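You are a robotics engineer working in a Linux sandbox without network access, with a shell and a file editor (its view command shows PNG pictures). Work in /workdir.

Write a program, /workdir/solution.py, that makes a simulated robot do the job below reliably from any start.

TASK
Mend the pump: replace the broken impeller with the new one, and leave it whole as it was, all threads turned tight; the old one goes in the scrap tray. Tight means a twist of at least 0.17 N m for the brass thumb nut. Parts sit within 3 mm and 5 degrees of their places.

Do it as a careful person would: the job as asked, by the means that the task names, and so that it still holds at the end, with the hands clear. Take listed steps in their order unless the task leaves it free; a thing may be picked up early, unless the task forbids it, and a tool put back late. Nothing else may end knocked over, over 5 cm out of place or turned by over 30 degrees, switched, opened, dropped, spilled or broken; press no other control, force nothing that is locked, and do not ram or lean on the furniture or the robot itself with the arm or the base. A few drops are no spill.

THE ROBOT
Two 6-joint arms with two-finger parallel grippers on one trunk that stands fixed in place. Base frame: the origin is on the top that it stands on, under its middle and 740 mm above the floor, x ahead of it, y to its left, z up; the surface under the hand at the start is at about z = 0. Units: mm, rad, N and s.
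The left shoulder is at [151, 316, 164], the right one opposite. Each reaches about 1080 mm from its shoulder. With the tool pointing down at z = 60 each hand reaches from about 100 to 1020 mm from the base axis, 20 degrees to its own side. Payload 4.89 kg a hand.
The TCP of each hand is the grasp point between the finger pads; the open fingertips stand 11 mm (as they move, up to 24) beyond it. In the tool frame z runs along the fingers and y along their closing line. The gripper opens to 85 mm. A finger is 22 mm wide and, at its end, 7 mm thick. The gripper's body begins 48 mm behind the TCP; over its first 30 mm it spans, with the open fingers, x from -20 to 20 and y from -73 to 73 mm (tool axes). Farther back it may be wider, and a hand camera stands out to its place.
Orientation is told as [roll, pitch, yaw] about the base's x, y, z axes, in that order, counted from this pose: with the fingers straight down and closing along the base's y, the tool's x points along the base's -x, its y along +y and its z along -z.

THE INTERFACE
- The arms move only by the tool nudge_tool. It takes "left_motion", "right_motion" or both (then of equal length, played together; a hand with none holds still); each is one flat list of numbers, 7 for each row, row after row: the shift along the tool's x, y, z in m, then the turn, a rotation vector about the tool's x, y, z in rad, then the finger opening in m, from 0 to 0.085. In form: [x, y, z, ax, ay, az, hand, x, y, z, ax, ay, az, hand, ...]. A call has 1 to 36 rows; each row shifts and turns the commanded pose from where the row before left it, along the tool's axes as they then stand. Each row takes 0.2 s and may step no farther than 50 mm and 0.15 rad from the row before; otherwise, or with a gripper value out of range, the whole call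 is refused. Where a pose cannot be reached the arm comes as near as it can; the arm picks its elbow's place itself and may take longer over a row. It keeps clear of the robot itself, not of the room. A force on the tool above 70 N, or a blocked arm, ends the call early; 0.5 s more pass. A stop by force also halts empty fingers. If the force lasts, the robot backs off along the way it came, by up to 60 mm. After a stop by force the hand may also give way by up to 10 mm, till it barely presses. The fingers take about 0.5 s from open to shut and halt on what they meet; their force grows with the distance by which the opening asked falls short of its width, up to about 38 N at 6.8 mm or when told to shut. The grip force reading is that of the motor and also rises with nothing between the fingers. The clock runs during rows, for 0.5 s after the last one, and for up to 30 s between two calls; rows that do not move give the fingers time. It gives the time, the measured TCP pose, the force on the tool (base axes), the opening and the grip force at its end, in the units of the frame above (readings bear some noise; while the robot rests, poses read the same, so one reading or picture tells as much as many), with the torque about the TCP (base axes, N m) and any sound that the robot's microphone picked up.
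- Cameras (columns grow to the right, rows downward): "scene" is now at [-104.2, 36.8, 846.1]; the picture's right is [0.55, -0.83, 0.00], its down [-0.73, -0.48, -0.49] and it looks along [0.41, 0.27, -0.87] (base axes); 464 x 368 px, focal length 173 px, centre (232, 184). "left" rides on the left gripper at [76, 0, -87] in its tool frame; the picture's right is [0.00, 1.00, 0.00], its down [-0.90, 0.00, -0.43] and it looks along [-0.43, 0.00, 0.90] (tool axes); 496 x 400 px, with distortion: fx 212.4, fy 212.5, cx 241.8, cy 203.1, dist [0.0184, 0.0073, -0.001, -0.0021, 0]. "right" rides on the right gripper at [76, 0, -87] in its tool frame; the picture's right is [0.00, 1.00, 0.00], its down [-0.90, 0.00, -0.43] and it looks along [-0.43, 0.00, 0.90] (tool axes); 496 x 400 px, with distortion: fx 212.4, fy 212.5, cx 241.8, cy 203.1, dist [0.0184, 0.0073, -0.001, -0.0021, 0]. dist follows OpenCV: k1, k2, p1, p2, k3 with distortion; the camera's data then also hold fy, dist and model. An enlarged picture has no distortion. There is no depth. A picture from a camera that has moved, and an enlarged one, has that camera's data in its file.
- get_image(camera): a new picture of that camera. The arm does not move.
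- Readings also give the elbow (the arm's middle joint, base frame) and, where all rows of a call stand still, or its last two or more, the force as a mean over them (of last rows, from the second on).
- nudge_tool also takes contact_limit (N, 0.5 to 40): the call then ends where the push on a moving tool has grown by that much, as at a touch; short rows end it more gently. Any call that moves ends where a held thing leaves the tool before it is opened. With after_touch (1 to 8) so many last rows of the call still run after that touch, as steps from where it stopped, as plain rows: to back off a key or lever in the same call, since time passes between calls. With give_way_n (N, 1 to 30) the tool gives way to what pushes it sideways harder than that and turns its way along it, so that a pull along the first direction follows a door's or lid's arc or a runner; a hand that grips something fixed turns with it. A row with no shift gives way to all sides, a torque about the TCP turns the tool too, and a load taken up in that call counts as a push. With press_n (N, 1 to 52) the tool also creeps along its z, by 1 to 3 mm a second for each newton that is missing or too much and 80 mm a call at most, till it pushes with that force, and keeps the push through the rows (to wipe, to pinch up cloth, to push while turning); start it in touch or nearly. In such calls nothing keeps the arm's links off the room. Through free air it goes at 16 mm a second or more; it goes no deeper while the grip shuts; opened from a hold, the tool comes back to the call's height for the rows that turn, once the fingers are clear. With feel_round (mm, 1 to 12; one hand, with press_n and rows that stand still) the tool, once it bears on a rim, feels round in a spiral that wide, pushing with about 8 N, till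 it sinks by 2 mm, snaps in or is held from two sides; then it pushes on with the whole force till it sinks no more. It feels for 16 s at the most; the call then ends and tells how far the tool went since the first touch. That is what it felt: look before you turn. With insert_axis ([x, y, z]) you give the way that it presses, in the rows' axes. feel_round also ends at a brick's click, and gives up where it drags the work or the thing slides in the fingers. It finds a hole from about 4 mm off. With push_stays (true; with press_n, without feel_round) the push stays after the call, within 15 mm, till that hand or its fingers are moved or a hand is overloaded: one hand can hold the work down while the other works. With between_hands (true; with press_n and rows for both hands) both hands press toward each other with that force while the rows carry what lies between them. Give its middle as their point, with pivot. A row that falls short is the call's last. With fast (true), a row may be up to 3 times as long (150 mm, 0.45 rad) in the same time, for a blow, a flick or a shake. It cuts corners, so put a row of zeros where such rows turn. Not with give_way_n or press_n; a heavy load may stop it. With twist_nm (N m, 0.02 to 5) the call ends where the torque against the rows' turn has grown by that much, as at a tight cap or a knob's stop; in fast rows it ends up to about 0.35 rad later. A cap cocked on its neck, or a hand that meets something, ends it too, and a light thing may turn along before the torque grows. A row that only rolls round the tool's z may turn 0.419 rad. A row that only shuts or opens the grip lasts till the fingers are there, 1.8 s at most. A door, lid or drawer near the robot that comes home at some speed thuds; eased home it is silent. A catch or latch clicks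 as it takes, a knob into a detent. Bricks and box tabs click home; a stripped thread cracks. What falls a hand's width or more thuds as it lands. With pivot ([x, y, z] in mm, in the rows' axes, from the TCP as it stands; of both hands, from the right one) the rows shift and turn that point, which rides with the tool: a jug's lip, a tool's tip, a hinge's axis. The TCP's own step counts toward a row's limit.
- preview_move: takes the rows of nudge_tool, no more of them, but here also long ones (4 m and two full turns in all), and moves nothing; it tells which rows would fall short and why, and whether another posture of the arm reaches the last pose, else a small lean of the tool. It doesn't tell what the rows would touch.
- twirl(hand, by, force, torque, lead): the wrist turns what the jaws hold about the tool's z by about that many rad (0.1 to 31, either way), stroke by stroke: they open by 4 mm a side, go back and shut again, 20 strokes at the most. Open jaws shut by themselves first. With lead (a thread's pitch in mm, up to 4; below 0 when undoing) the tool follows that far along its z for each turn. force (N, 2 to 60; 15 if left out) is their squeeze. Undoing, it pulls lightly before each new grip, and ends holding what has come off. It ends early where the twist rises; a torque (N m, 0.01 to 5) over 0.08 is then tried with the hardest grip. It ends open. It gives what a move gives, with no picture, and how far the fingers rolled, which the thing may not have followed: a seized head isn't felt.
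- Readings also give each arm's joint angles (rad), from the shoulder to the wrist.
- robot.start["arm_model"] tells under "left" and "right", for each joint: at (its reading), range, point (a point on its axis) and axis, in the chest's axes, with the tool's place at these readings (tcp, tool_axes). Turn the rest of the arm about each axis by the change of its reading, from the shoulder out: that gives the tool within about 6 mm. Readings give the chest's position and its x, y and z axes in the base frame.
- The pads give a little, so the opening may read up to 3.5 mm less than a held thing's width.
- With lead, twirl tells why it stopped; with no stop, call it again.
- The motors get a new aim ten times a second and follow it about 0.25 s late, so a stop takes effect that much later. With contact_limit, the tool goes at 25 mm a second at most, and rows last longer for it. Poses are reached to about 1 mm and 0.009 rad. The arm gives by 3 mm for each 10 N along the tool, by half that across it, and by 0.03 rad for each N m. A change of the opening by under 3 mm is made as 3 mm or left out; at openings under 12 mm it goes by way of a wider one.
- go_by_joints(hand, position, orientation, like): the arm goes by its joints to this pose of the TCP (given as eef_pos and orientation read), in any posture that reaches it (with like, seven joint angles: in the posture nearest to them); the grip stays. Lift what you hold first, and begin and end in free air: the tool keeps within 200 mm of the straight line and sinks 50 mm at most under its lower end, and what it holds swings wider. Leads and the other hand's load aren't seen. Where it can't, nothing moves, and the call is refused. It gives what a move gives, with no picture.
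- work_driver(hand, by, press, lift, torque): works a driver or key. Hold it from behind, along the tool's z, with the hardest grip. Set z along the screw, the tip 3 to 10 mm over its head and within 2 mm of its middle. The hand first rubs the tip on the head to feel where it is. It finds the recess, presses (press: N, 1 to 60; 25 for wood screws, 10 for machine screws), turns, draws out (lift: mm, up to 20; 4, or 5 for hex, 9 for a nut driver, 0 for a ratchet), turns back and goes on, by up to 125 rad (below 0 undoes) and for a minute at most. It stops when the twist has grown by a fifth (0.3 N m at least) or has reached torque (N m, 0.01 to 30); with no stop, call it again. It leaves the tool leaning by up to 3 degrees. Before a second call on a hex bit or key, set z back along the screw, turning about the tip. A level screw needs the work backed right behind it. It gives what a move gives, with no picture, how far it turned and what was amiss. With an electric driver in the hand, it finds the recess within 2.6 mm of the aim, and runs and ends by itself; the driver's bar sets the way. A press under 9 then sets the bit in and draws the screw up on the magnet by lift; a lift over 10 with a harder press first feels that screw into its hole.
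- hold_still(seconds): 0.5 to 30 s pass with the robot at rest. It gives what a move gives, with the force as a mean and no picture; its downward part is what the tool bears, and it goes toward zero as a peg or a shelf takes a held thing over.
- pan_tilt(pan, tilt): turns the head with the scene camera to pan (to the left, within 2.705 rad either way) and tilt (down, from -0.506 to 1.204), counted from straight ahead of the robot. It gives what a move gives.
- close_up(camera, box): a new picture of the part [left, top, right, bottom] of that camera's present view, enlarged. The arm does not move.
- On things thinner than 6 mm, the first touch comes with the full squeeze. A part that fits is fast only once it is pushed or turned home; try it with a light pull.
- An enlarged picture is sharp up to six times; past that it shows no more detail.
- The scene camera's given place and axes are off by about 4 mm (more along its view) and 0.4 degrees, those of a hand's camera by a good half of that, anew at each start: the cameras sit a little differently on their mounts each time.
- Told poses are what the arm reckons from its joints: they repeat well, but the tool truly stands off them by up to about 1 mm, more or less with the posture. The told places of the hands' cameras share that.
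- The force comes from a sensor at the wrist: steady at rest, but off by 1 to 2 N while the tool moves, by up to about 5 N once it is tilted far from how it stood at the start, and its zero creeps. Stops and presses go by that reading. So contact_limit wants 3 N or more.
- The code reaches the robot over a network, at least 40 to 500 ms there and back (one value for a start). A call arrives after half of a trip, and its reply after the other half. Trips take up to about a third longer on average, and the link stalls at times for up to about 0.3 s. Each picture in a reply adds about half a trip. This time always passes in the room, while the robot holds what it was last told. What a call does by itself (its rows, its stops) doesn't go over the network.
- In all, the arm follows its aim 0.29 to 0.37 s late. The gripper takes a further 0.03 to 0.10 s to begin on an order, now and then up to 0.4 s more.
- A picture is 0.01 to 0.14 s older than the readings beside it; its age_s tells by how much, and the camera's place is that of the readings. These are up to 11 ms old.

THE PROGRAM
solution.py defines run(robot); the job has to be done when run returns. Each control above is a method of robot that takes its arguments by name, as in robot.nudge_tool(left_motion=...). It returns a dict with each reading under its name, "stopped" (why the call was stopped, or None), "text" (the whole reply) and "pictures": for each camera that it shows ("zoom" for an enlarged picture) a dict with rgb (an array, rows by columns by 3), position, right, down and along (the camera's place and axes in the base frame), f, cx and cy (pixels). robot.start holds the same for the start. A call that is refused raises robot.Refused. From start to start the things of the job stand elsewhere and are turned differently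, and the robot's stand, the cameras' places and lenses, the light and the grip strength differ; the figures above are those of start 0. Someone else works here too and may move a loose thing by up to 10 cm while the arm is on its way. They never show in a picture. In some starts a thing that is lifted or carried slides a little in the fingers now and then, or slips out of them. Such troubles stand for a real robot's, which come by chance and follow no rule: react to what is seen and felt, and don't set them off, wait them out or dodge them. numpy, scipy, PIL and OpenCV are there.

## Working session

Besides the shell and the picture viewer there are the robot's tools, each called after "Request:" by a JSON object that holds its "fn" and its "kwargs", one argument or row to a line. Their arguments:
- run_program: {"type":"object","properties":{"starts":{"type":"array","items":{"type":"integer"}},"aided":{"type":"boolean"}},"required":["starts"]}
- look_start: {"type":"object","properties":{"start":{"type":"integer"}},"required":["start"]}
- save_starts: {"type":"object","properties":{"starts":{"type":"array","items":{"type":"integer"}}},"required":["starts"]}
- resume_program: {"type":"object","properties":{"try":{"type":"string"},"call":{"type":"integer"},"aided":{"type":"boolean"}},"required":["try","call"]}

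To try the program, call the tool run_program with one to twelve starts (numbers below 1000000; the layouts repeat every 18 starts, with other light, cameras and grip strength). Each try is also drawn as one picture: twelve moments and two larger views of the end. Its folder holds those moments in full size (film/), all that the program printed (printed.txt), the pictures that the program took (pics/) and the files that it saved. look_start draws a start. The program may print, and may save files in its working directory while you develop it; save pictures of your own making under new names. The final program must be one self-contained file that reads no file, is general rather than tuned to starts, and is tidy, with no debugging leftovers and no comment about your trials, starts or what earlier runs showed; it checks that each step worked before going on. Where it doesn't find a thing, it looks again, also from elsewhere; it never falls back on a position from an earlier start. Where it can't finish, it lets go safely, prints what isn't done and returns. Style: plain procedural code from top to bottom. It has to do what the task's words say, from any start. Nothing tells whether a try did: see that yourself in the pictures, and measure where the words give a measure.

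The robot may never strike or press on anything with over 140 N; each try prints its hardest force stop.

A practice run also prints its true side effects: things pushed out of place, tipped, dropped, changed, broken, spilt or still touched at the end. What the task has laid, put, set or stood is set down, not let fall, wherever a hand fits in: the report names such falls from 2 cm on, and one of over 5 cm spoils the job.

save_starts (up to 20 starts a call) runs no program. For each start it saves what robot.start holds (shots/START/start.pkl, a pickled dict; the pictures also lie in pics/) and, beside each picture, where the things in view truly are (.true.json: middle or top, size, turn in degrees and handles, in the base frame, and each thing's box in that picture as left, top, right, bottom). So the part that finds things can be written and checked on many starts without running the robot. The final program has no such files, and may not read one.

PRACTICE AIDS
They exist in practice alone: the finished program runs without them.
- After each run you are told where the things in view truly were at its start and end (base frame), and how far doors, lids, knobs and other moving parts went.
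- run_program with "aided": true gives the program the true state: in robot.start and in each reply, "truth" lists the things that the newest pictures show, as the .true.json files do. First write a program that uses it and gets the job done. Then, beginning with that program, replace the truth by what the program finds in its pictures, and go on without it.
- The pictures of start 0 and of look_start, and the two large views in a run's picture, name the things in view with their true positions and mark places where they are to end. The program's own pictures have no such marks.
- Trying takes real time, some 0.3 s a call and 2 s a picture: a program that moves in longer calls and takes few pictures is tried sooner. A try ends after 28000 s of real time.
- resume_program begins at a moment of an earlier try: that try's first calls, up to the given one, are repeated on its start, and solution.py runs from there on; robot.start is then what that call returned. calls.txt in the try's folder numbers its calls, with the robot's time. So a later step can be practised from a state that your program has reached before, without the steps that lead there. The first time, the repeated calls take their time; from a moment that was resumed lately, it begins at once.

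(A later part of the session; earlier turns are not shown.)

View /workdir/runs/033_start13/film.png

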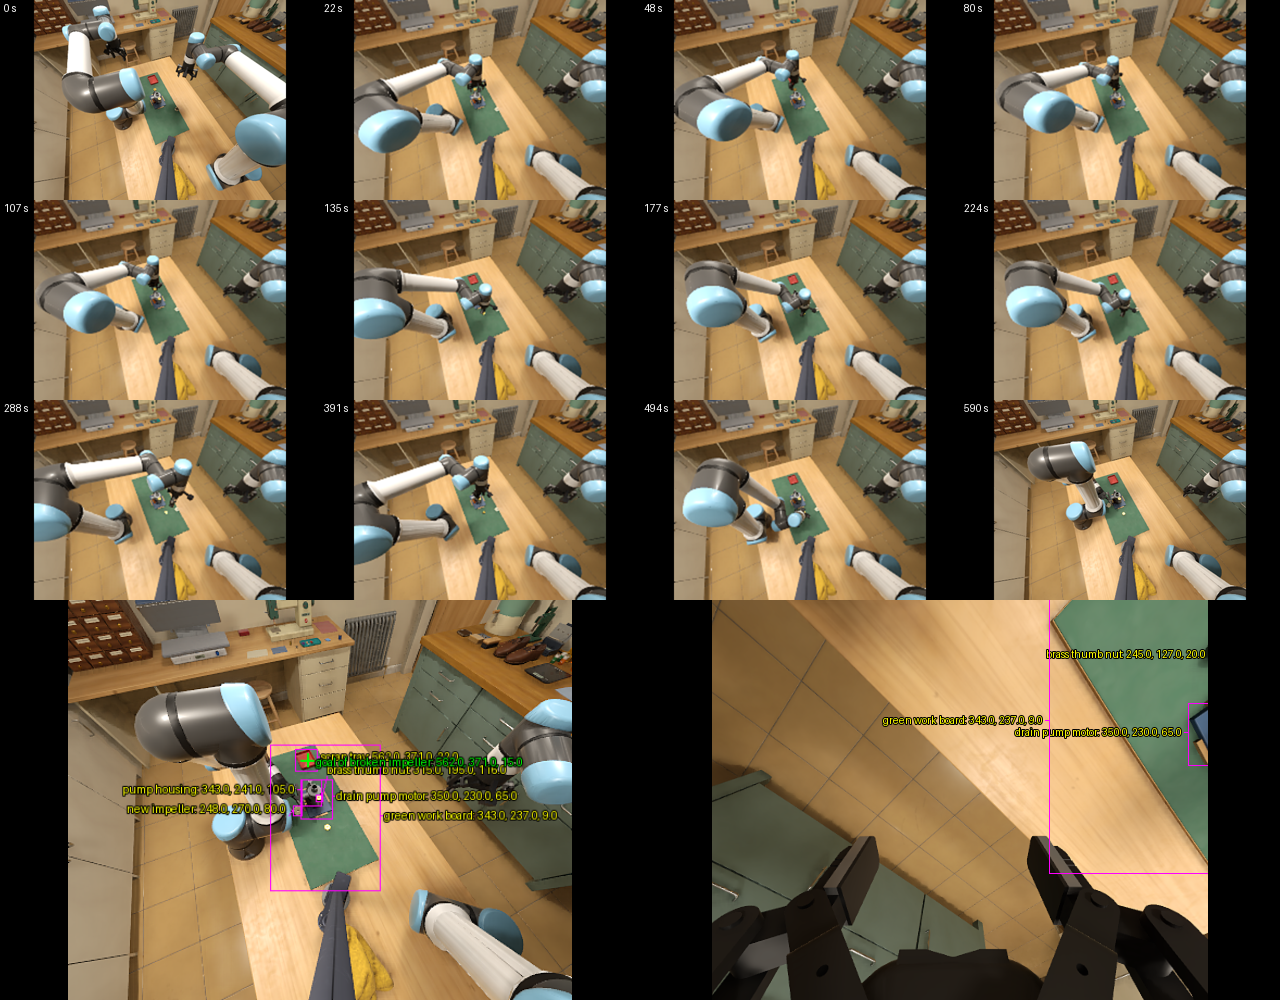

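```bash
cd /workdir; wc -l dev/main.py; sed -n 1,420p dev/main.py
```

```text
1283 dev/main.py
"""Mend the pump: nuts off, housing off, old impeller to the tray, new one on, housing on, nuts tight.

The left hand does the work and finds everything with its own camera. The right hand holds the motor
down while the old impeller is pulled. A part that slips or is moved is looked for, stood up on the board
and taken from there. Lengths are in mm, heights are over the table, and the place of a part is the middle
of its foot.
"""
from itertools import product
from types import SimpleNamespace

import cv2
import numpy as np
from scipy.fft import fft2, ifft2
from scipy.ndimage import gaussian_filter1d
from scipy.optimize import least_squares
from scipy.spatial.transform import Rotation

UP = np.array([0.0, 0.0, 1.0])
TOOL_DOWN = np.diag([-1.0, 1.0, -1.0])
ARM_OFFSET = 134.0      # the hand stands this far beside the plane of its arm
WRIST_LIMIT = 2.9
STROKE = 2 * WRIST_LIMIT
ROW_TURN = 0.14
ALL_ROUND = np.arange(24) * np.pi / 12
GIVE = 0.3              # mm for each N along the tool
TIP = 23.6              # shut fingertips beyond the TCP
HALF_FINGER = 11.0
WRIST_BACK = 242.0      # the wrist behind the TCP
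LEANS = np.radians(np.arange(-70, 41, 10))
HIGH = 240.0            # the height at which the hand leans
CAMERA_OUT = 76.0
RIGHT_REST = np.array([380.0, -260.0, 320.0])
MAST = np.zeros(3)      # the foot of the head's mast

BOARD_TOP = 11.0
TRAY_FLOOR = 15.0
TRAY_TOP = 33.0
FLANGE_TOP = 74.0
EAR_TOP = 108.0
THREAD_START = 114.0
STUD_TOP = 118.0
CLEAR = 142.0           # whatever is above this clears the whole pump
MARGIN = 10.0           # for a part that slides down in the fingers
STUDS = (54.0, -49.0)   # from the shaft along the pump's heading
PITCH = 1.0
TIGHT = 0.17
TRIES = 12              # for each step

# circles: (radius, height) of the level circles that a thing shows when it stands. edge: the one that is
# measured, with the weights of log red, green and blue that rise across it outward. rims and outline: the
# circles and the shape that it shows from any side. tint: least and most of green / red and blue / red.
# grip: height of the TCP over the foot. opening and width: of the fingers before and in the grip.
# holds: (height, width, height that the fingers must keep over) of the grips for a part that has fallen.
# lean: how far the camera can be tipped down while the part is set on the board.
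NUT = SimpleNamespace(
    name="nut", circles=[(12, 17), (3, 17)], edge=(3.0, 17, (1, 1, -0.5)), tint=((0.6, 0.05), (0.93, 0.48)),
    rims=[(3, 0), (7, 0), (12.3, 7), (12.3, 17), (3, 17)], outline=[(7, 0), (7, 7), (12.3, 7), (12.3, 17)],
    radius=12.5, height=17, grip=29.5, opening=38, width=24.5, holds=[(12, 24.5, -np.inf)], lean=0.6)
HOUSING = SimpleNamespace(
    name="housing", circles=[(10.6, 61), (13.5, 61), (30, 36)], edge=(10.6, 61, (0.5, 0.5, 0.5)),
    tint=((0.87, 0.83), (1.13, 1.17)),
    rims=[(26.5, 0), (30, 0), (30, 36), (13.5, 61), (10.6, 61)], outline=[(30, 0), (30, 36), (13.5, 37), (13.5, 61)],
    radius=62, height=61, grip=64.0, opening=46, width=28.3, holds=[(47, 28.3, 40), (53, 28.3, 39)], lean=0.95)
IMPELLER = SimpleNamespace(
    name="new impeller", circles=[(19, 3), (6.5, 26)], edge=(19.0, 3, (-1.5, 0, 0)), tint=((0.82, 0.61), (1.08, 0.95)),
    rims=[(3.5, 0), (19, 0), (19, 3), (6.7, 25.5)], outline=[(19, 0), (19, 3), (13, 14), (6.7, 15), (6.7, 25.5)],
    radius=19, height=26, grip=42.0, opening=30, width=13.7,
    holds=[(23, 13.7, 16), (26, 13.7, 15.5), (2, 36.2, -np.inf)], lean=0.6)
OLD_IMPELLER = SimpleNamespace(**{**vars(IMPELLER), "name": "old impeller", "tint": ((0.57, 0.25), (0.83, 0.59))})
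NUTS = [SimpleNamespace(**{**vars(NUT), "name": name}) for name in ("first nut", "second nut")]
EAR = SimpleNamespace(name="ear", circles=[(3.3, 34), (9, 34)], edge=(3.3, 34, (0.5, 0.5, 0.5)))
SEAL = SimpleNamespace(name="seal", circles=[(22, 3), (24.7, 3)], edge=(24.7, 0.6, (-1, 1, 0)))
STUD = SimpleNamespace(name="stud", circles=[(2.2, 0), (3, -1)], edge=None)
COLLAR_UP = [(7, 17)]   # the circle that only an upturned nut shows
BOARD_COLOUR = np.array([60.0, 82.0, 65.0])

# Upright cylinders round the pump: (along its heading, to the left of that, radius, top).
MOTOR_SHAPE = [(0, 0, 40, 75), (42, 0, 24, 75), (-42, 0, 24, 75)]
FITTINGS_SHAPE = [(54, 0, 4, 118), (-49, 0, 4, 118), (0, 36, 22, 55)]
FOOT_SHAPE = [(ahead, left, 32, 20) for ahead in (-48, 0, 48) for left in (-28, 28)]
HOUSING_SHAPE = [(0, 0, 32, 135), (52, 0, 13, 125), (-48, 0, 13, 125), (0, 42, 16, 105)]


class Trouble(Exception):
    """A step did not work."""


class Lost(Exception):
    """A part is gone, so the job cannot be finished."""


# ---------------------------------------------------------------- geometry

def way(angle):
    return np.array([np.cos(angle), np.sin(angle), 0.0])


def bearing(vector):
    return np.arctan2(vector[1], vector[0])


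def unit(vector):
    return vector / np.linalg.norm(vector)


def wrap(angle):
    return (angle + np.pi) % (2 * np.pi) - np.pi


def at(place, z):
    return np.array([place[0], place[1], z], float)


def apart(a, b):
    return np.linalg.norm((np.asarray(a) - b)[..., :2], axis=-1)


def upright(yaw, lean=0.0):
    """Tool axes with the fingers down and the camera looking toward yaw; a lean tips the fingers that way."""
    return Rotation.from_euler("z", yaw).as_matrix() @ TOOL_DOWN @ Rotation.from_euler("y", -lean).as_matrix()


def stud_place(job, which, z):
    return at(job.shaft + STUDS[which] * way(job.heading), z)


def ring_points(part, rings, middle, axis):
    """Points on circles of a part that lies with this middle and this axis."""
    across = unit(np.cross(axis, [0.3, 0.9, 0.0]))
    angles = np.arange(64)[:, None] * np.pi / 32
    ring = np.cos(angles) * across + np.sin(angles) * np.cross(axis, across)
    return np.array([middle + (z - part.height / 2) * axis + radius * ring for radius, z in rings])


# ---------------------------------------------------------------- motion

def pose(job, hand="left"):
    axes = Rotation.from_euler("xyz", job.reading[hand + "_orientation"]).as_matrix() @ TOOL_DOWN
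    return np.array(job.reading[hand + "_eef_pos"]) - job.level * UP, axes


def height(job):
    return pose(job)[0][2]


def tool_yaw(job):
    return bearing(pose(job)[1][:, 1]) - np.pi / 2


def wrist_angle(job):
    return job.reading["left_joint angles"][6]


def push(job, hand="left"):
    """The force with which the tool bears downward."""
    return job.reading.get(hand + "_mean force", job.reading[hand + "_contact_force"])[2]


def twist(job):
    return job.reading["left_wrist_torque"][2]


def rest_rows(count):
    return [[0.0] * 6] * count


def roll_rows(angle, most=0.415):
    count = int(np.ceil(abs(angle) / most))
    return [[0, 0, 0, 0, 0, angle / count] for _ in range(count)]


def line_rows(start, end, step):
    """Rows from one pose straight to another."""
    shift, axes = end[0] - start[0], start[1]
    turn = Rotation.from_matrix(axes.T @ end[1]).as_rotvec()
    count = int(np.ceil(max(1, np.linalg.norm(shift) / step, np.linalg.norm(turn) / ROW_TURN)))
    rows = []
    for _ in range(count):
        rows.append([*(axes.T @ shift / count), *(turn / count)])
        axes = axes @ Rotation.from_rotvec(turn / count).as_matrix()
    return rows


def rise_rows(job, by, step, hand="left"):
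    position, axes = pose(job, hand)
    return line_rows((position, axes), (position + by * UP, axes), step)


def motion_of(job, rows, hand="left"):
    return np.ravel([[*np.divide(row[:3], 1000), *row[3:], job.opening[hand] / 1000] for row in rows]).tolist()


def play(job, rows, hand="left", **limits):
    """Play rows of shift and turn with the hand's present opening; tell whether they were stopped."""
    for first in range(0, len(rows), 36):
        job.reading = job.robot.nudge_tool(**{hand + "_motion": motion_of(job, rows[first:first + 36], hand)}, **limits)
        if job.held and job.reading["left_opening"] < 8:
            job.astray, job.held = job.held, None
            raise Trouble(f"the {job.astray.name} left the fingers")
        if job.reading["stopped"]:
            return True
    return False


def arrive(job, rows, position, hand="left"):
    if play(job, rows, hand) or np.linalg.norm(pose(job, hand)[0] - position) > 6:
        raise Trouble(f"the {hand} hand did not get to {np.round(position)}")


def move(job, position, axes=None, hand="left", step=40.0, pause=0):
    """A straight move through free air."""
    end = (position, upright(tool_yaw(job)) if axes is None else axes)
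    arrive(job, line_rows(pose(job, hand), end, step) + rest_rows(pause), position, hand)


def arm_swing(job, place):
    """The yaw that the left tool has over this place when its wrist joint is at zero."""
    return bearing(place - job.base) + np.arcsin(min(1.0, ARM_OFFSET / apart(place, job.base)))


def in_reach(job, place, spare=0):
    """Whether the left wrist can stand over a place, ahead of the mast and clear of the resting right hand."""
    out = apart(place, job.base)
    return (out > 200 + spare) & (out < 830 - spare) & (place[..., 0] > 60) & (apart(place, RIGHT_REST) > 190)


def safe_height(job):
    return CLEAR + MARGIN + (job.held.grip if job.held else TIP)


def travel(job, position, yaw, pause=0):
    """In one call: rise clear of the pump, straighten and turn the hand, go across and come down to the position."""
    here, axes = pose(job)
    risen = (at(here, max(here[2], safe_height(job))), axes)
    first = (at(here - WRIST_BACK * axes[:, 2], risen[0][2]), upright(tool_yaw(job)))
    wrist = np.clip(wrap(yaw - arm_swing(job, position)), -WRIST_LIMIT, WRIST_LIMIT)
    swing = wrap(arm_swing(job, position) + wrist_angle(job) - tool_yaw(job))
    turn = swing + wrist - wrist_angle(job)
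    on_the_way = min(2.5, max(abs(swing), ROW_TURN * apart(first[0], position) / 40))
    roll = turn - np.clip(turn, -on_the_way, on_the_way)
    over = (at(position, max(position[2], safe_height(job))), upright(tool_yaw(job) + turn))
    rows = line_rows((here, axes), risen, 40.0) + line_rows(risen, first, 40.0) + roll_rows(-roll)
    rows += line_rows((first[0], upright(tool_yaw(job) + roll)), over, 40.0)
    if position[2] < over[0][2]:
        rows += rest_rows(1) + line_rows(over, (position, over[1]), 40.0)
    arrive(job, rows + rest_rows(pause), position)


def go_to_look(job, position, yaw):
    """Go as near to a viewpoint as the arm can; tell whether it got there."""
    try:
        travel(job, position, yaw, pause=2)
    except Trouble:
        return False
    return True


def settle(job, target, yaw, point=np.zeros(3), within=0.6):
    """Bring a point that rides with the tool to the target, as closely as the joints allow."""
    for _ in range(7):
        position, axes = pose(job)
        miss = target - position - axes @ point
        straight = np.abs(axes - upright(yaw)).max() < 0.009
        if straight and np.hypot(*miss[:2]) < within and abs(miss[2]) < 0.8:
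            return
        if straight and np.linalg.norm(miss) < 2:
            move(job, position + 0.7 * miss, axes)
        else:
            move(job, target - upright(yaw) @ point, upright(yaw), step=10.0)


def feel_down(job, lowest, near=8.0, limit=4.0):
    """Lower the left hand, slowly over the last stretch; give the height at which it touches, or None."""
    way_down = height(job) - lowest
    quick = max(0.0, way_down - near)
    rows = (rise_rows(job, -quick, 3.0) if quick else []) + rise_rows(job, quick - way_down, 1.0)
    free = push(job)
    if play(job, rows, contact_limit=limit):
        return height(job) + GIVE * (push(job) - free)
    return None


def set_fingers(job, opening, hand="left"):
    if hand == "left":
        job.held = None
    job.opening[hand] = opening
    play(job, rest_rows(3), hand)


def grip(job, part, width=None):
    opening = job.opening["left"]
    set_fingers(job, 0)
    if abs(job.reading["left_opening"] - (width or part.width)) > 2.5:
        set_fingers(job, opening)
        raise Trouble(f"the fingers missed the {part.name}")
    job.held = part


def placed(job, shape):
    ahead, left = way(job.heading), way(job.heading + np.pi / 2)
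    return [(job.shaft + a * ahead + b * left, radius, top) for a, b, radius, top in shape]


def gaps(points, things):
    """The distance of each point from the nearest of these upright cylinders."""
    places, radii, tops = map(np.array, zip(*things))
    points = np.asarray(points)[..., None, :]
    return np.hypot(np.maximum(apart(points, places) - radii, 0), np.maximum(points[..., 2] - tops, 0)).min(-1)


def clearance(job, position, axes, opening):
    """The least gap round the left hand in this pose, with the hand taken as balls (x, y, z, radius)."""
    housing_off = HOUSING.name in job.lying or HOUSING in (job.held, job.astray)
    things = placed(job, MOTOR_SHAPE + FITTINGS_SHAPE + FOOT_SHAPE + ([] if housing_off else HOUSING_SHAPE))
    things += [(job.base, 110, 400), (MAST, 70, 900), *job.rim, *job.lying.values()]
    half = opening / 2
    body = [(0, 0, -80, 42), (0, 0, -150, 55), (0, 0, -230, 60), (CAMERA_OUT, 0, -87, 32)]
    finger = [(-6, half + 3, 18, 6), (6, half + 3, 18, 6), (0, half + 6, 2, 11), (0, half + 18, -18, 16),
              (0, 45, -48, 26)]
    balls = np.array(body + [(x, side * y, z, radius) for side in (-1, 1) for x, y, z, radius in finger])
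    middles = position + balls[:, :3] @ axes.T
    over_board = 3 * (middles[:, 2] - balls[:, 3] - BOARD_TOP)[:len(body)]
    return min(np.min(gaps(middles, things) - balls[:, 3]), over_board.min())


def ease(job, position, yaw, opening, lean=0.0):
    """A merit of a pose: high with room round the hand and with little turning of the wrist to get there."""
    axes = upright(yaw, lean)
    place = position - WRIST_BACK * axes[:, 2]
    wrist = wrap(yaw - arm_swing(job, place))
    room = min(clearance(job, position, axes, opening), 20.0)
    if room < -12 or not in_reach(job, place):
        return -np.inf
    awkward = abs(wrist) > WRIST_LIMIT - 0.15 - 0.3 * abs(lean) or apart(place, job.base) < 260
    return room - 100 * awkward - 2 * abs(wrist - wrist_angle(job))


def clear_yaw(job, foot, part, choices=ALL_ROUND):
    """The best yaw for holding the part where it stands at this place."""
    return max(choices, key=lambda yaw: ease(job, foot + part.grip * UP, yaw, part.opening))


# ---------------------------------------------------------------- pictures

def frame_of(pic):
    return np.column_stack([pic["right"], pic["down"], pic["along"]])


def with_frame(pic, position, frame):
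    return {**pic, "position": position, "right": frame[:, 0], "down": frame[:, 1], "along": frame[:, 2]}


def corrected(job, pic):
    """A picture of the left hand, placed by the tool's pose and the calibration, with a neutral colour cast."""
    position, axes = pose(job)
    frame = axes @ job.mount[1]
    pic = with_frame(pic, position + axes @ job.mount[0] + frame @ job.lens[:3],
                     frame @ Rotation.from_rotvec(job.lens[3:6]).as_matrix())
    scale = 1 + job.lens[6]
    return {**pic, "f": pic["f"] * scale, "fy": pic.get("fy", pic["f"]) * scale,
            "rgb": (pic["rgb"] * job.gains).astype(np.float32)}


def picture(job):
    return corrected(job, job.robot.get_image(camera="left")["pictures"]["left"])


def close_up(job, centre, radius):
    """An enlarged picture of the left hand that shows a level disc."""
    view = corrected(job, job.robot.start["pictures"]["left"])
    u, v = project(view, [centre + radius * way(a) for a in np.arange(12) * np.pi / 6])
    rows, columns = view["rgb"].shape[:2]
    share = np.clip(max(np.ptp(u) / columns, np.ptp(v) / rows), 1 / 6, 0.9)
    left = np.clip((u.min() + u.max() - share * columns) / 2, 0, columns * (1 - share))
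    top = np.clip((v.min() + v.max() - share * rows) / 2, 0, rows * (1 - share))
    box = [int(left), int(top), int(left + share * columns), int(top + share * rows)]
    return corrected(job, job.robot.close_up(camera="left", box=box)["pictures"]["zoom"])


def project(pic, points):
    d = np.asarray(points, float) - pic["position"]
    depth = np.maximum(d @ pic["along"], 1.0)
    x, y = d @ pic["right"] / depth, d @ pic["down"] / depth
    if "dist" in pic:
        k1, k2, p1, p2, k3 = pic["dist"]
        r2 = np.minimum(x * x + y * y, 4.0)
        g = 1 + r2 * (k1 + r2 * (k2 + r2 * k3))
        x, y = x * g + 2 * p1 * x * y + p2 * (r2 + 2 * x * x), y * g + p1 * (r2 + 2 * y * y) + 2 * p2 * x * y
    return pic["cx"] + pic["f"] * x, pic["cy"] + pic.get("fy", pic["f"]) * y


def colours_at(pic, points):
    u, v = project(pic, points)
    return cv2.remap(pic["rgb"].astype(np.float32), np.float32(u - 0.5), np.float32(v - 0.5), cv2.INTER_LINEAR)


def grid(centre, half, step):
    line = np.arange(-round(half / step), round(half / step) + 1) * step
    x, y = np.meshgrid(line, line)
    return centre + np.dstack([x, y, np.zeros_like(x)])


def top_view(pic, places):
    return cv2.GaussianBlur(colours_at(pic, places), (0, 0), 1.0)


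def is_green(view):
    return (view[..., 1] > 1.06 * view[..., 0] + 1) & (view[..., 1] > 1.04 * view[..., 2] + 1)


def has_tint(view, tint):
    ratios = view[..., 1:] / (view[..., :1] + 1)
    return np.all((ratios > tint[0]) & (ratios < tint[1]), axis=-1) & (view[..., 0] > 24)


def largest_patch(mask):
    _, labels, stats, _ = cv2.connectedComponentsWithStats(np.uint8(mask))
    return mask & (labels == 1 + np.argmax(stats[1:, cv2.CC_STAT_AREA])) if mask.any() else mask
```

```bash
cd /workdir; sed -n 420,860p dev/main.py
```

```text
def circle_scores(pic, places, step, circles):
    """For each place, from -1 to 1, how well the picture's edges follow the circles of a thing standing there."""
    total = 0.0
    for radius, z in circles:
        gy, gx = np.gradient(np.log(top_view(pic, places + z * UP) + 20), axis=(0, 1))
        power = (gx * gx + gy * gy).sum(2) + 0.04 ** 2
        size = int(radius / step) + 3
        y, x = np.mgrid[-size:size + 1, -size:size + 1]
        band = np.exp(-0.5 * ((np.hypot(x, y) - radius / step) / 0.7) ** 2)
        twice = 2 * np.arctan2(y, x)
        total = total + (cv2.filter2D((gx * gx - gy * gy).sum(2) / power, -1, band * np.cos(twice))
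                         + cv2.filter2D((2 * gx * gy).sum(2) / power, -1, band * np.sin(twice))) / band.sum()
    return total / len(circles)


def fit_edge(pic, foot, edge):
    """Refine a place by the edge of one circle; also give the share of that edge which is seen."""
    radius, z, weights = edge
    rays = np.array([way(a) for a in np.arange(90) * np.pi / 45])
    terms = np.column_stack([rays[:, :2], np.ones(len(rays))])
    offsets = np.linspace(-1, 1, 41)
    for _ in range(3):
        shade = np.log(colours_at(pic, foot + z * UP + rays[:, None] * (radius + offsets)[:, None]) + 20) @ weights
        slope = gaussian_filter1d(shade, 3, axis=1, order=1, mode="nearest")
        found = offsets[slope.argmax(1)]
        clear = (slope.max(1) > 0.004) & (np.abs(found) < 1)
        fit = np.zeros(3)
        for spread in (0.5, 0.3, 0.2, 0.12, 0.12):
            trust = clear / (1 + ((found - terms @ fit) / spread) ** 2) ** 2
            fit = np.linalg.solve(terms.T @ (trust[:, None] * terms) + 0.1 * np.eye(3), terms.T @ (trust * found))
        foot = foot + at(fit, 0)
    return foot, np.mean(clear & (np.abs(found - terms @ fit) < 0.25))


def locate(pic, thing, guess, reach):
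    """The exact place of a thing that stands within reach of the guess, or None."""
    size = max(radius for radius, _ in thing.circles)
    step = np.clip(size / 30, 0.1, 0.4)
    places = grid(guess, reach + size + 2, step)
    scores = np.where(apart(places, guess) <= reach, circle_scores(pic, places, step, thing.circles), -1)
    foot = places[np.unravel_index(scores.argmax(), scores.shape)]
    if scores.max() < 0.2:
        return None
    if thing.edge is None:
        return foot
    foot, seen = fit_edge(pic, foot, thing.edge)
    return foot if seen > 0.45 else None


def look_at(job, thing, guess, reach):
    radius, z = thing.circles[0]
    pic = close_up(job, guess + z * UP, radius + reach + 6)
    return locate(pic, thing, guess, reach), pic


def measure(job, thing, guess, reach=6.0):
    """The place of a thing on the pump, with its height, from two opposite sides."""
    z = thing.circles[0][1]
    lines = []
    for wrist in np.array([-0.5, 0.5, -0.25, 0.75]) * np.pi * (-1 if wrist_angle(job) > 0 else 1):
        travel(job, at(guess, max(guess[2] + z + 55, safe_height(job))), arm_swing(job, guess) + wrist, pause=2)
        foot, pic = look_at(job, thing, guess, reach)
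        if foot is not None:
            ray = foot + z * UP - pic["position"]
            lines.append((pic["position"], np.eye(3) - np.outer(ray, ray) / (ray @ ray)))
        if len(lines) == 2:
            crossing = np.linalg.solve(sum(across for _, across in lines), sum(across @ eye for eye, across in lines))
            return crossing - z * UP
    raise Trouble(f"the {thing.name} is not seen on the pump")


def measure_stud(job, which):
    """The tip of a stud, seen from straight above with the hand on either side of it."""
    guess = stud_place(job, which, STUD_TOP)
    found = []
    for yaw in job.heading + np.array([0.5, -0.5, 0.2, -0.8]) * np.pi:
        travel(job, at(guess + CAMERA_OUT * way(yaw), safe_height(job)), yaw, pause=2)
        tip, _ = look_at(job, STUD, guess, 4.0)
        for other in found:
            if tip is not None and apart(tip, other) < 1.0:
                return (tip + other) / 2
        found += [] if tip is None else [tip]
    raise Trouble("a stud is not seen")


# ---------------------------------------------------------------- finding the work

def find_board(job):
    """The middle of the green board and the way in which it runs, by the head camera."""
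    places = grid(at(job.base, BOARD_TOP), 800, 5.0)
    pic = job.robot.start["pictures"]["scene"]
    for pan in (0.6, 0.0, 1.2, -0.6, None):
        green = is_green(top_view(pic, places)) & (apart(places, job.base) < 800)
        board = places[largest_patch(green)][:, :2]
        if len(board) * 25 > 60000:
            middle, (width, length), angle = cv2.minAreaRect(np.float32(board))
            along = way(np.radians(angle) + (length > width) * np.pi / 2)
            return at(middle, BOARD_TOP), bearing(along * np.sign(along[:2] @ middle))
        if pan is not None:
            job.reading = job.robot.pan_tilt(pan=pan, tilt=1.0)
            pic = job.robot.get_image(camera="scene")["pictures"]["scene"]
    raise Trouble("the work board is not seen")


def spot_pump(pic, around):
    """The shaft and heading of the pump, roughly, by its housing between two nuts; or None."""
    places = grid(at(around, 0), 300, 1.0)
    housing = circle_scores(pic, places + FLANGE_TOP * UP, 1.0, HOUSING.circles)
    nuts = cv2.dilate(circle_scores(pic, places + EAR_TOP * UP, 1.0, NUT.circles), np.ones((5, 5)))
    best = (0.5, None)
    for heading in np.arange(120) * np.pi / 60:
        shifted = [np.roll(nuts, np.round(-stud * way(heading)[1::-1]).astype(int), (0, 1)) for stud in STUDS]
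        scores = (housing + shifted[0] + shifted[1]) / 3
        if scores.max() > best[0]:
            best = (scores.max(), (places[np.unravel_index(scores.argmax(), scores.shape)], heading))
    return best[1]


def find_pump(job):
    job.board, job.along = find_board(job)
    for shift, turn in ((0, 0), (0, np.pi), (180, 0), (-120, 0)):
        over = job.board + shift * way(job.along)
        travel(job, at(over, 300), job.along + turn, pause=1)
        pic = picture(job)
        view = top_view(pic, grid(over, 300, 3.0))
        found = spot_pump(pic, over)
        if found and is_green(view).any():
            gains = job.gains * BOARD_COLOUR / np.median(view[is_green(view)], axis=0)
            job.gains = gains / gains.mean()
            job.shaft, job.heading = found
            return
    raise Trouble("the pump is not seen")


def take_level(job):
    """Touch the top of a nut, so that heights count from the table on which the pump stands."""
    set_fingers(job, 0)
    top = stud_place(job, 0, EAR_TOP + NUT.height + TIP)
    travel(job, top + 20 * UP, job.heading)
    touch = feel_down(job, top[2] - 10, near=16)
    if touch is None:
        raise Trouble("there is no nut where one was seen")
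    job.level += touch - top[2]
    set_fingers(job, 85)


def calibrate(job):
    """Look at the nuts and the inlet from all round; solve for their places and the camera's errors together."""
    job.lens = np.zeros(7)
    things = [NUT, NUT, HOUSING]
    feet = np.array([stud_place(job, 0, EAR_TOP), stud_place(job, 1, EAR_TOP), at(job.shaft, FLANGE_TOP)])
    tops = feet + np.array([thing.height * UP for thing in things])
    sights = []
    for wrist, z, out in [(wrist, 185, 0) for wrist in (2.4, 0.8, -0.8, -2.4)] + [(-1.6, 270, 60), (1.6, 270, 60)]:
        yaw = arm_swing(job, job.shaft) + wrist
        travel(job, at(job.shaft + out * way(yaw), z), yaw, pause=2)
        pic = close_up(job, tops.mean(0), 82)
        for index, thing in enumerate(things):
            foot = locate(pic, thing, feet[index], 22.0)
            if foot is not None:
                frame = frame_of(pic)
                sights.append((index, pic["position"], frame, frame.T @ (foot + thing.height * UP - pic["position"])))
    if len(sights) < 13:
        raise Trouble("the pump is not seen clearly")

    def misses(x):
        points, out = x[7:].reshape(3, 3), []
        for index, eye, frame, ray in sights:
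            eye = eye + frame @ x[:3]
            ray = frame @ Rotation.from_rotvec(x[3:6]).apply(ray * [1, 1, 1 + x[6]])
            out += list((eye + ray * (points[index, 2] - eye[2]) / ray[2] - points[index])[:2] / 0.1)
        spacing = apart(points[0], points[1]) - (STUDS[0] - STUDS[1])
        return np.r_[out, x[:3] / 3, x[3:6] / 0.005, x[6] / 0.01, (points - tops)[:, 2] / 0.3, spacing / 0.1]

    fit = least_squares(misses, np.r_[np.zeros(7), tops.ravel()], loss="soft_l1", x_scale="jac")
    if np.median(np.abs(fit.fun)) > 2:
        raise Trouble("the views of the pump do not agree")
    job.lens = fit.x[:7]
    one, other, inlet = fit.x[7:].reshape(3, 3)
    if apart(one, inlet) < apart(other, inlet):
        one, other = other, one
    take_studs(job, one, other)


def take_studs(job, first, second):
    job.heading = bearing(first - second)
    job.shaft = at((first + second) / 2 - np.mean(STUDS) * way(job.heading), 0)


def spot_part(job, pic, part, around):
    """Rough places of parts of this kind that stand on the board, the likeliest first."""
    places = grid(at(around, BOARD_TOP), 260, 1.0)
    scores = circle_scores(pic, places, 1.0, part.circles)
    radius, z = max(part.circles)
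    tinted = cv2.blur(np.float32(has_tint(top_view(pic, places + z * UP), part.tint)), (int(1.4 * radius),) * 2)
    scores = np.where((tinted > 0.4) & (apart(places, job.shaft) > 60), scores, 0)
    found = []
    while scores.max() > 0.45 and len(found) < 3:
        found.append(places[np.unravel_index(scores.argmax(), scores.shape)])
        scores[apart(places, found[-1]) < 2 * radius] = 0
    return found


def spot_tray(job, pic, around):
    """Note the red tray's floor and rim where the picture shows all of it; tell whether it does."""
    places = grid(at(around, TRAY_FLOOR + 12), 330, 2.0)
    view = top_view(pic, places)
    red = (view[..., 0] > 1.65 * view[..., 1]) & (view[..., 0] > 1.5 * view[..., 2]) & (view[..., 0] > 30)
    tray = places[largest_patch(red & (apart(places, job.shaft) > 90))][:, :2]
    if len(tray) < 200:
        return False
    middle, size, angle = cv2.minAreaRect(np.float32(tray))
    if not (75 < min(size) < 105 and 100 < max(size) < 130):
        return False
    corners = cv2.boxPoints((middle, size, angle))
    job.tray = at(middle, TRAY_FLOOR)
    job.rim = [(at(point, 0), 2, TRAY_TOP)
               for side in range(4) for point in np.linspace(corners[side - 1], corners[side], 12)]
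    return True


def note_place(job, part, foot):
    job.lying[part.name] = (foot, part.radius, foot[2] + part.height)


def survey(job):
    """Look along the board both ways: note the bare board, the new impeller and the tray."""
    job.map = grid(at(job.shaft, BOARD_TOP), 330, 3.0)
    job.bare = np.zeros(job.map.shape[:2], bool)
    for yaw in (job.along, job.along + np.pi):
        travel(job, at(job.shaft + 50 * way(yaw), 290), yaw, pause=1)
        pic = picture(job)
        job.bare |= is_green(top_view(pic, job.map))
        for place in spot_part(job, pic, IMPELLER, job.shaft)[:1]:
            note_place(job, IMPELLER, place)
        if job.tray is None:
            spot_tray(job, pic, job.shaft)


def free_spot(job, part):
    """A bare place on the board for a part; the housing keeps off the side from which the right hand comes."""
    room = 3.0 * cv2.distanceTransform(np.uint8(job.bare), cv2.DIST_L2, 5) - part.radius
    for place, radius, _ in [*job.lying.values(), *job.rim]:
        room = np.minimum(room, apart(job.map, place) - radius - part.radius)
    beyond = (job.map - job.shaft) @ way(job.along) > 0
    merit = np.minimum(room, 45) - 0.1 * apart(job.map, job.shaft) + (50 if part is HOUSING else -15) * beyond
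    allowed = (apart(job.map, job.shaft) > 115 + part.radius) & (apart(job.map, job.base) > 300)
    return job.map[allowed][merit[allowed].argmax()]


# ---------------------------------------------------------------- handling parts

def lift(job, by=10, aside=np.zeros(3)):
    """Raise a gripped part gently off its place; where it is caught, put it back and let go."""
    part, (start, axes) = job.held, pose(job)
    rest = line_rows((start + 4 * UP, axes), (start + by * UP + aside, axes), 4.0)
    if play(job, rise_rows(job, 4, 2.0) + rest, contact_limit=7):
        play(job, line_rows(pose(job), (start, axes), 2.0), contact_limit=14)
        set_fingers(job, min(job.reading["left_opening"] + 14, 85))
        raise Trouble(f"the {part.name} does not come free")


def put_down(job, spot, yaw, slack):
    """Set the held part down at a spot and leave it; False where it meets something more than slack too soon."""
    part = job.held
    rest = spot[2] + part.grip
    travel(job, at(spot, rest + 45), yaw)
    touch = feel_down(job, rest - 14, near=22)
    if touch is None or touch > rest + slack:
        move(job, at(spot, safe_height(job)))
        return False
    set_fingers(job, part.opening)
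    note_place(job, part, spot)
    move(job, at(spot, height(job) + 50))
    return True


def lay_aside(job):
    """Set the held part down on the board, however low it hangs in the fingers."""
    part = job.held
    spot = free_spot(job, part)
    if not put_down(job, spot, clear_yaw(job, spot, part, [tool_yaw(job)] if part is HOUSING else ALL_ROUND), np.inf):
        raise Trouble(f"the {part.name} does not meet the board")


def ears_of(pic, foot, guess=None):
    """The housing's two ear holes, the one on the longer arm first; or None."""
    if guess is None:
        places = grid(foot, 70, 0.5)
        scores = cv2.dilate(circle_scores(pic, places, 0.5, EAR.circles), np.ones((5, 5)))
        headings = np.arange(360) * np.pi / 180
        rays = np.array([np.sin(headings), np.cos(headings)])
        index = [np.round(len(places) // 2 + 2 * stud * rays).astype(int) for stud in STUDS]
        guess = headings[np.argmax(scores[tuple(index[0])] + scores[tuple(index[1])])]
    ears = [locate(pic, EAR, foot + stud * way(guess), 3.0) for stud in STUDS]
    if ears[0] is None or ears[1] is None or abs(apart(*ears) - (STUDS[0] - STUDS[1])) > 2:
        return None
    return ears


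def is_taken(job, part, middle):
    """Whether something else is known to be where the middle of this part seems to be."""
    feet = [foot for foot, _, _ in job.lying.values()]
    feet += [stud_place(job, which, EAR_TOP)
             for which, nut in enumerate(NUTS) if nut is not part and nut.name not in job.lying]
    in_motor = gaps(middle, placed(job, MOTOR_SHAPE)) == 0
    return in_motor or any(np.linalg.norm(middle - foot - 10 * UP) < 16 for foot in feet)


def is_upturned(pic, part, foot):
    return part in NUTS and circle_scores(pic, grid(foot, 10, 0.4), 0.4, COLLAR_UP).max() > 0.45


def find_part(job, part, last):
    """Find a part that stands near its last place; give its foot and ears, with the hand over it, turned to grip."""
    job.opening["left"] = 85
    for yaw in (job.along, job.along + np.pi / 2):
        travel(job, at(last + 30 * way(yaw), 230), yaw, pause=1)
        places = spot_part(job, picture(job), part, last)
        places = [place for place in places if not is_taken(job, part, place + 10 * UP)]
        for place in sorted(places, key=lambda place: apart(place, last)):
            ears, yaws = None, ALL_ROUND
            if part is HOUSING:
                ears = ears_of(close_up(job, place + 34 * UP, 75), place)
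                if ears is None:
                    continue
                yaws = bearing(ears[0] - ears[1]) + np.array([0, np.pi])
            travel(job, place + (part.grip + 55) * UP, clear_yaw(job, place, part, yaws), pause=2)
            foot, pic = look_at(job, part, place, 12.0)
            if foot is not None and not is_upturned(pic, part, foot):
                return foot, ears
    raise Trouble(f"the {part.name} does not stand where it was")


def held_points(job, part, guess):
    """Where the held part's foot is in the tool's axes (for the housing: the feet of its ears), or None."""
    position, axes = pose(job)
    points = position + guess @ axes.T
    thing = EAR if part is HOUSING else part
    radius, z = thing.circles[0]
    pic = close_up(job, points.mean(0) + z * UP, apart(points[0], points[-1]) / 2 + radius + 8)
    found = [locate(pic, thing, point, 3.0) for point in points]
    return None if any(point is None for point in found) else (np.array(found) - position) @ axes


def fetch(job, part):
    """Pick a part up from the board; give the points by which it is held, as held_points does."""
    job.astray = part
    if part.name not in job.lying:
        raise Trouble(f"the {part.name} has not been seen")
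    foot, ears = find_part(job, part, job.lying.pop(part.name)[0])
    yaw = tool_yaw(job)
    job.opening["left"] = part.opening
    move(job, foot + (part.grip + 30) * UP, pause=1)
    if play(job, rise_rows(job, -28, 4.0), contact_limit=5):
        raise Trouble(f"something is in the way of the grip on the {part.name}")
    settle(job, foot + part.grip * UP, yaw)
    grip(job, part)
    position, axes = pose(job)
    points = np.array([foot] if ears is None else [foot + stud * way(bearing(ears[0] - ears[1])) for stud in STUDS])
    points = (points - position) @ axes
    points[:, 1] -= ((foot - position) @ axes)[1]
    if part is HOUSING or part in NUTS:
        points = held_points(job, part, points)
    if points is None:
        set_fingers(job, part.opening)
        raise Trouble(f"the {part.name} does not sit right in the fingers")
    lift(job)
    job.astray = None
    return points


def check_hold(job, points):
    now = held_points(job, job.held, points)
    if now is None or np.abs(now - points).max() > 0.5:
        raise Trouble(f"the {job.held.name} has slid in the fingers")


# ---------------------------------------------------------------- parts that have gone astray

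def blob_scores(pic, places, part, step):
    """For each place, from 0 to 1, how well it has the part's tint and stands out from what is round it."""
    view = top_view(pic, places)
    tinted = cv2.blur(np.float32(has_tint(view, part.tint)), (7, 7))
    shade = np.log(cv2.blur(view, (5, 5)) + 20)
    shifts = [np.int32((part.radius / step + 4) * way(angle)[:2]) for angle in ALL_ROUND[::3]]
    contrast = np.sort([np.linalg.norm(shade - np.roll(shade, shift, (0, 1)), axis=2) for shift in shifts], axis=0)[1]
    alike = np.mean([np.roll(tinted, shift, (0, 1)) for shift in shifts], axis=0)
    return tinted * np.minimum(contrast / 0.3, 1) * (1 - alike / 2)


def likely_middles(job, pics, part, around):
    """Where the part may be, on the table or on the pump, by most of three pictures; the likeliest first."""
    size = max(part.rims)[0]
    places = np.array([grid(at(around, z), 300, size / 5) for z in np.arange(part.height / 2 + 9, 165, 0.7 * size)])
    scores = np.sort([[blob_scores(pic, level, part, size / 5) for level in places] for pic in pics], axis=0)
    scores = 0.3 * scores[0] + 0.7 * scores[1]
    scores[2:] *= apart(places[2:], job.shaft) < 70 + size
    scores *= in_reach(job, places) & (apart(places, job.base) < 760) & (apart(places, MAST) > 100)
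    found = []
    while scores.max() > 0.3 and len(found) < 3:
        middle = places[np.unravel_index(scores.argmax(), scores.shape)]
        scores[np.linalg.norm(places - middle, axis=-1) < 3 * size] = 0
        if not is_taken(job, part, middle):
            found.append(middle)
    return found


def views_of(job, part, middle, turn):
    """Enlarged pictures of a place from above and aslant from two sides that the pump does not hide; or None."""
    z = max(180, middle[2] + 110)
    slant = 0.7 * (z + 87 - middle[2])
    inward = bearing(job.shaft - middle) + turn
    pics = []
    for out, wish in ((slant, inward - 0.9), (0, inward), (slant, inward + 0.9)):
        places = {yaw: at(middle + (CAMERA_OUT - out) * way(yaw), z) for yaw in ALL_ROUND}
        yaw = max(places, key=lambda yaw: ease(job, places[yaw], yaw, 85) - 8 * abs(wrap(yaw - wish)))
        if not (in_reach(job, places[yaw]) and go_to_look(job, places[yaw], yaw)):
            return None
        pics.append(close_up(job, middle, 3 * max(part.rims)[0]))
    return pics


def sketch(view, part, middle, axis):
    """The edges and the patch of tint that the part would show in a view of 128 by 128 pixels."""
    u, v = project(view, ring_points(part, part.rims, middle, axis))
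    tangents = np.roll(u + 1j * v, 1, 1) - np.roll(u + 1j * v, -1, 1)
    edges = np.zeros((128, 128), np.complex64)
    np.add.at(edges, (np.int32(v + 0.5), np.int32(u + 0.5)), -np.exp(2j * np.angle(tangents)) / u.size)
    rings = np.int32(np.dstack(project(view, ring_points(part, part.outline, middle, axis))) + 0.5)
    body = np.zeros((128, 128), np.float32)
    for pair in zip(rings, rings[1:]):
        cv2.fillConvexPoly(body, cv2.convexHull(np.vstack(pair)), 1)
    halo = cv2.dilate(body, np.ones((11, 11))) - body
    return edges, (body / body.sum() - halo / halo.sum()) / 2


def fit_pose(pics, part, guess):
    """Try the part in all directions and at all places near the guess; give the best score, middle and axis."""
    step = max(part.rims)[0] / 22
```

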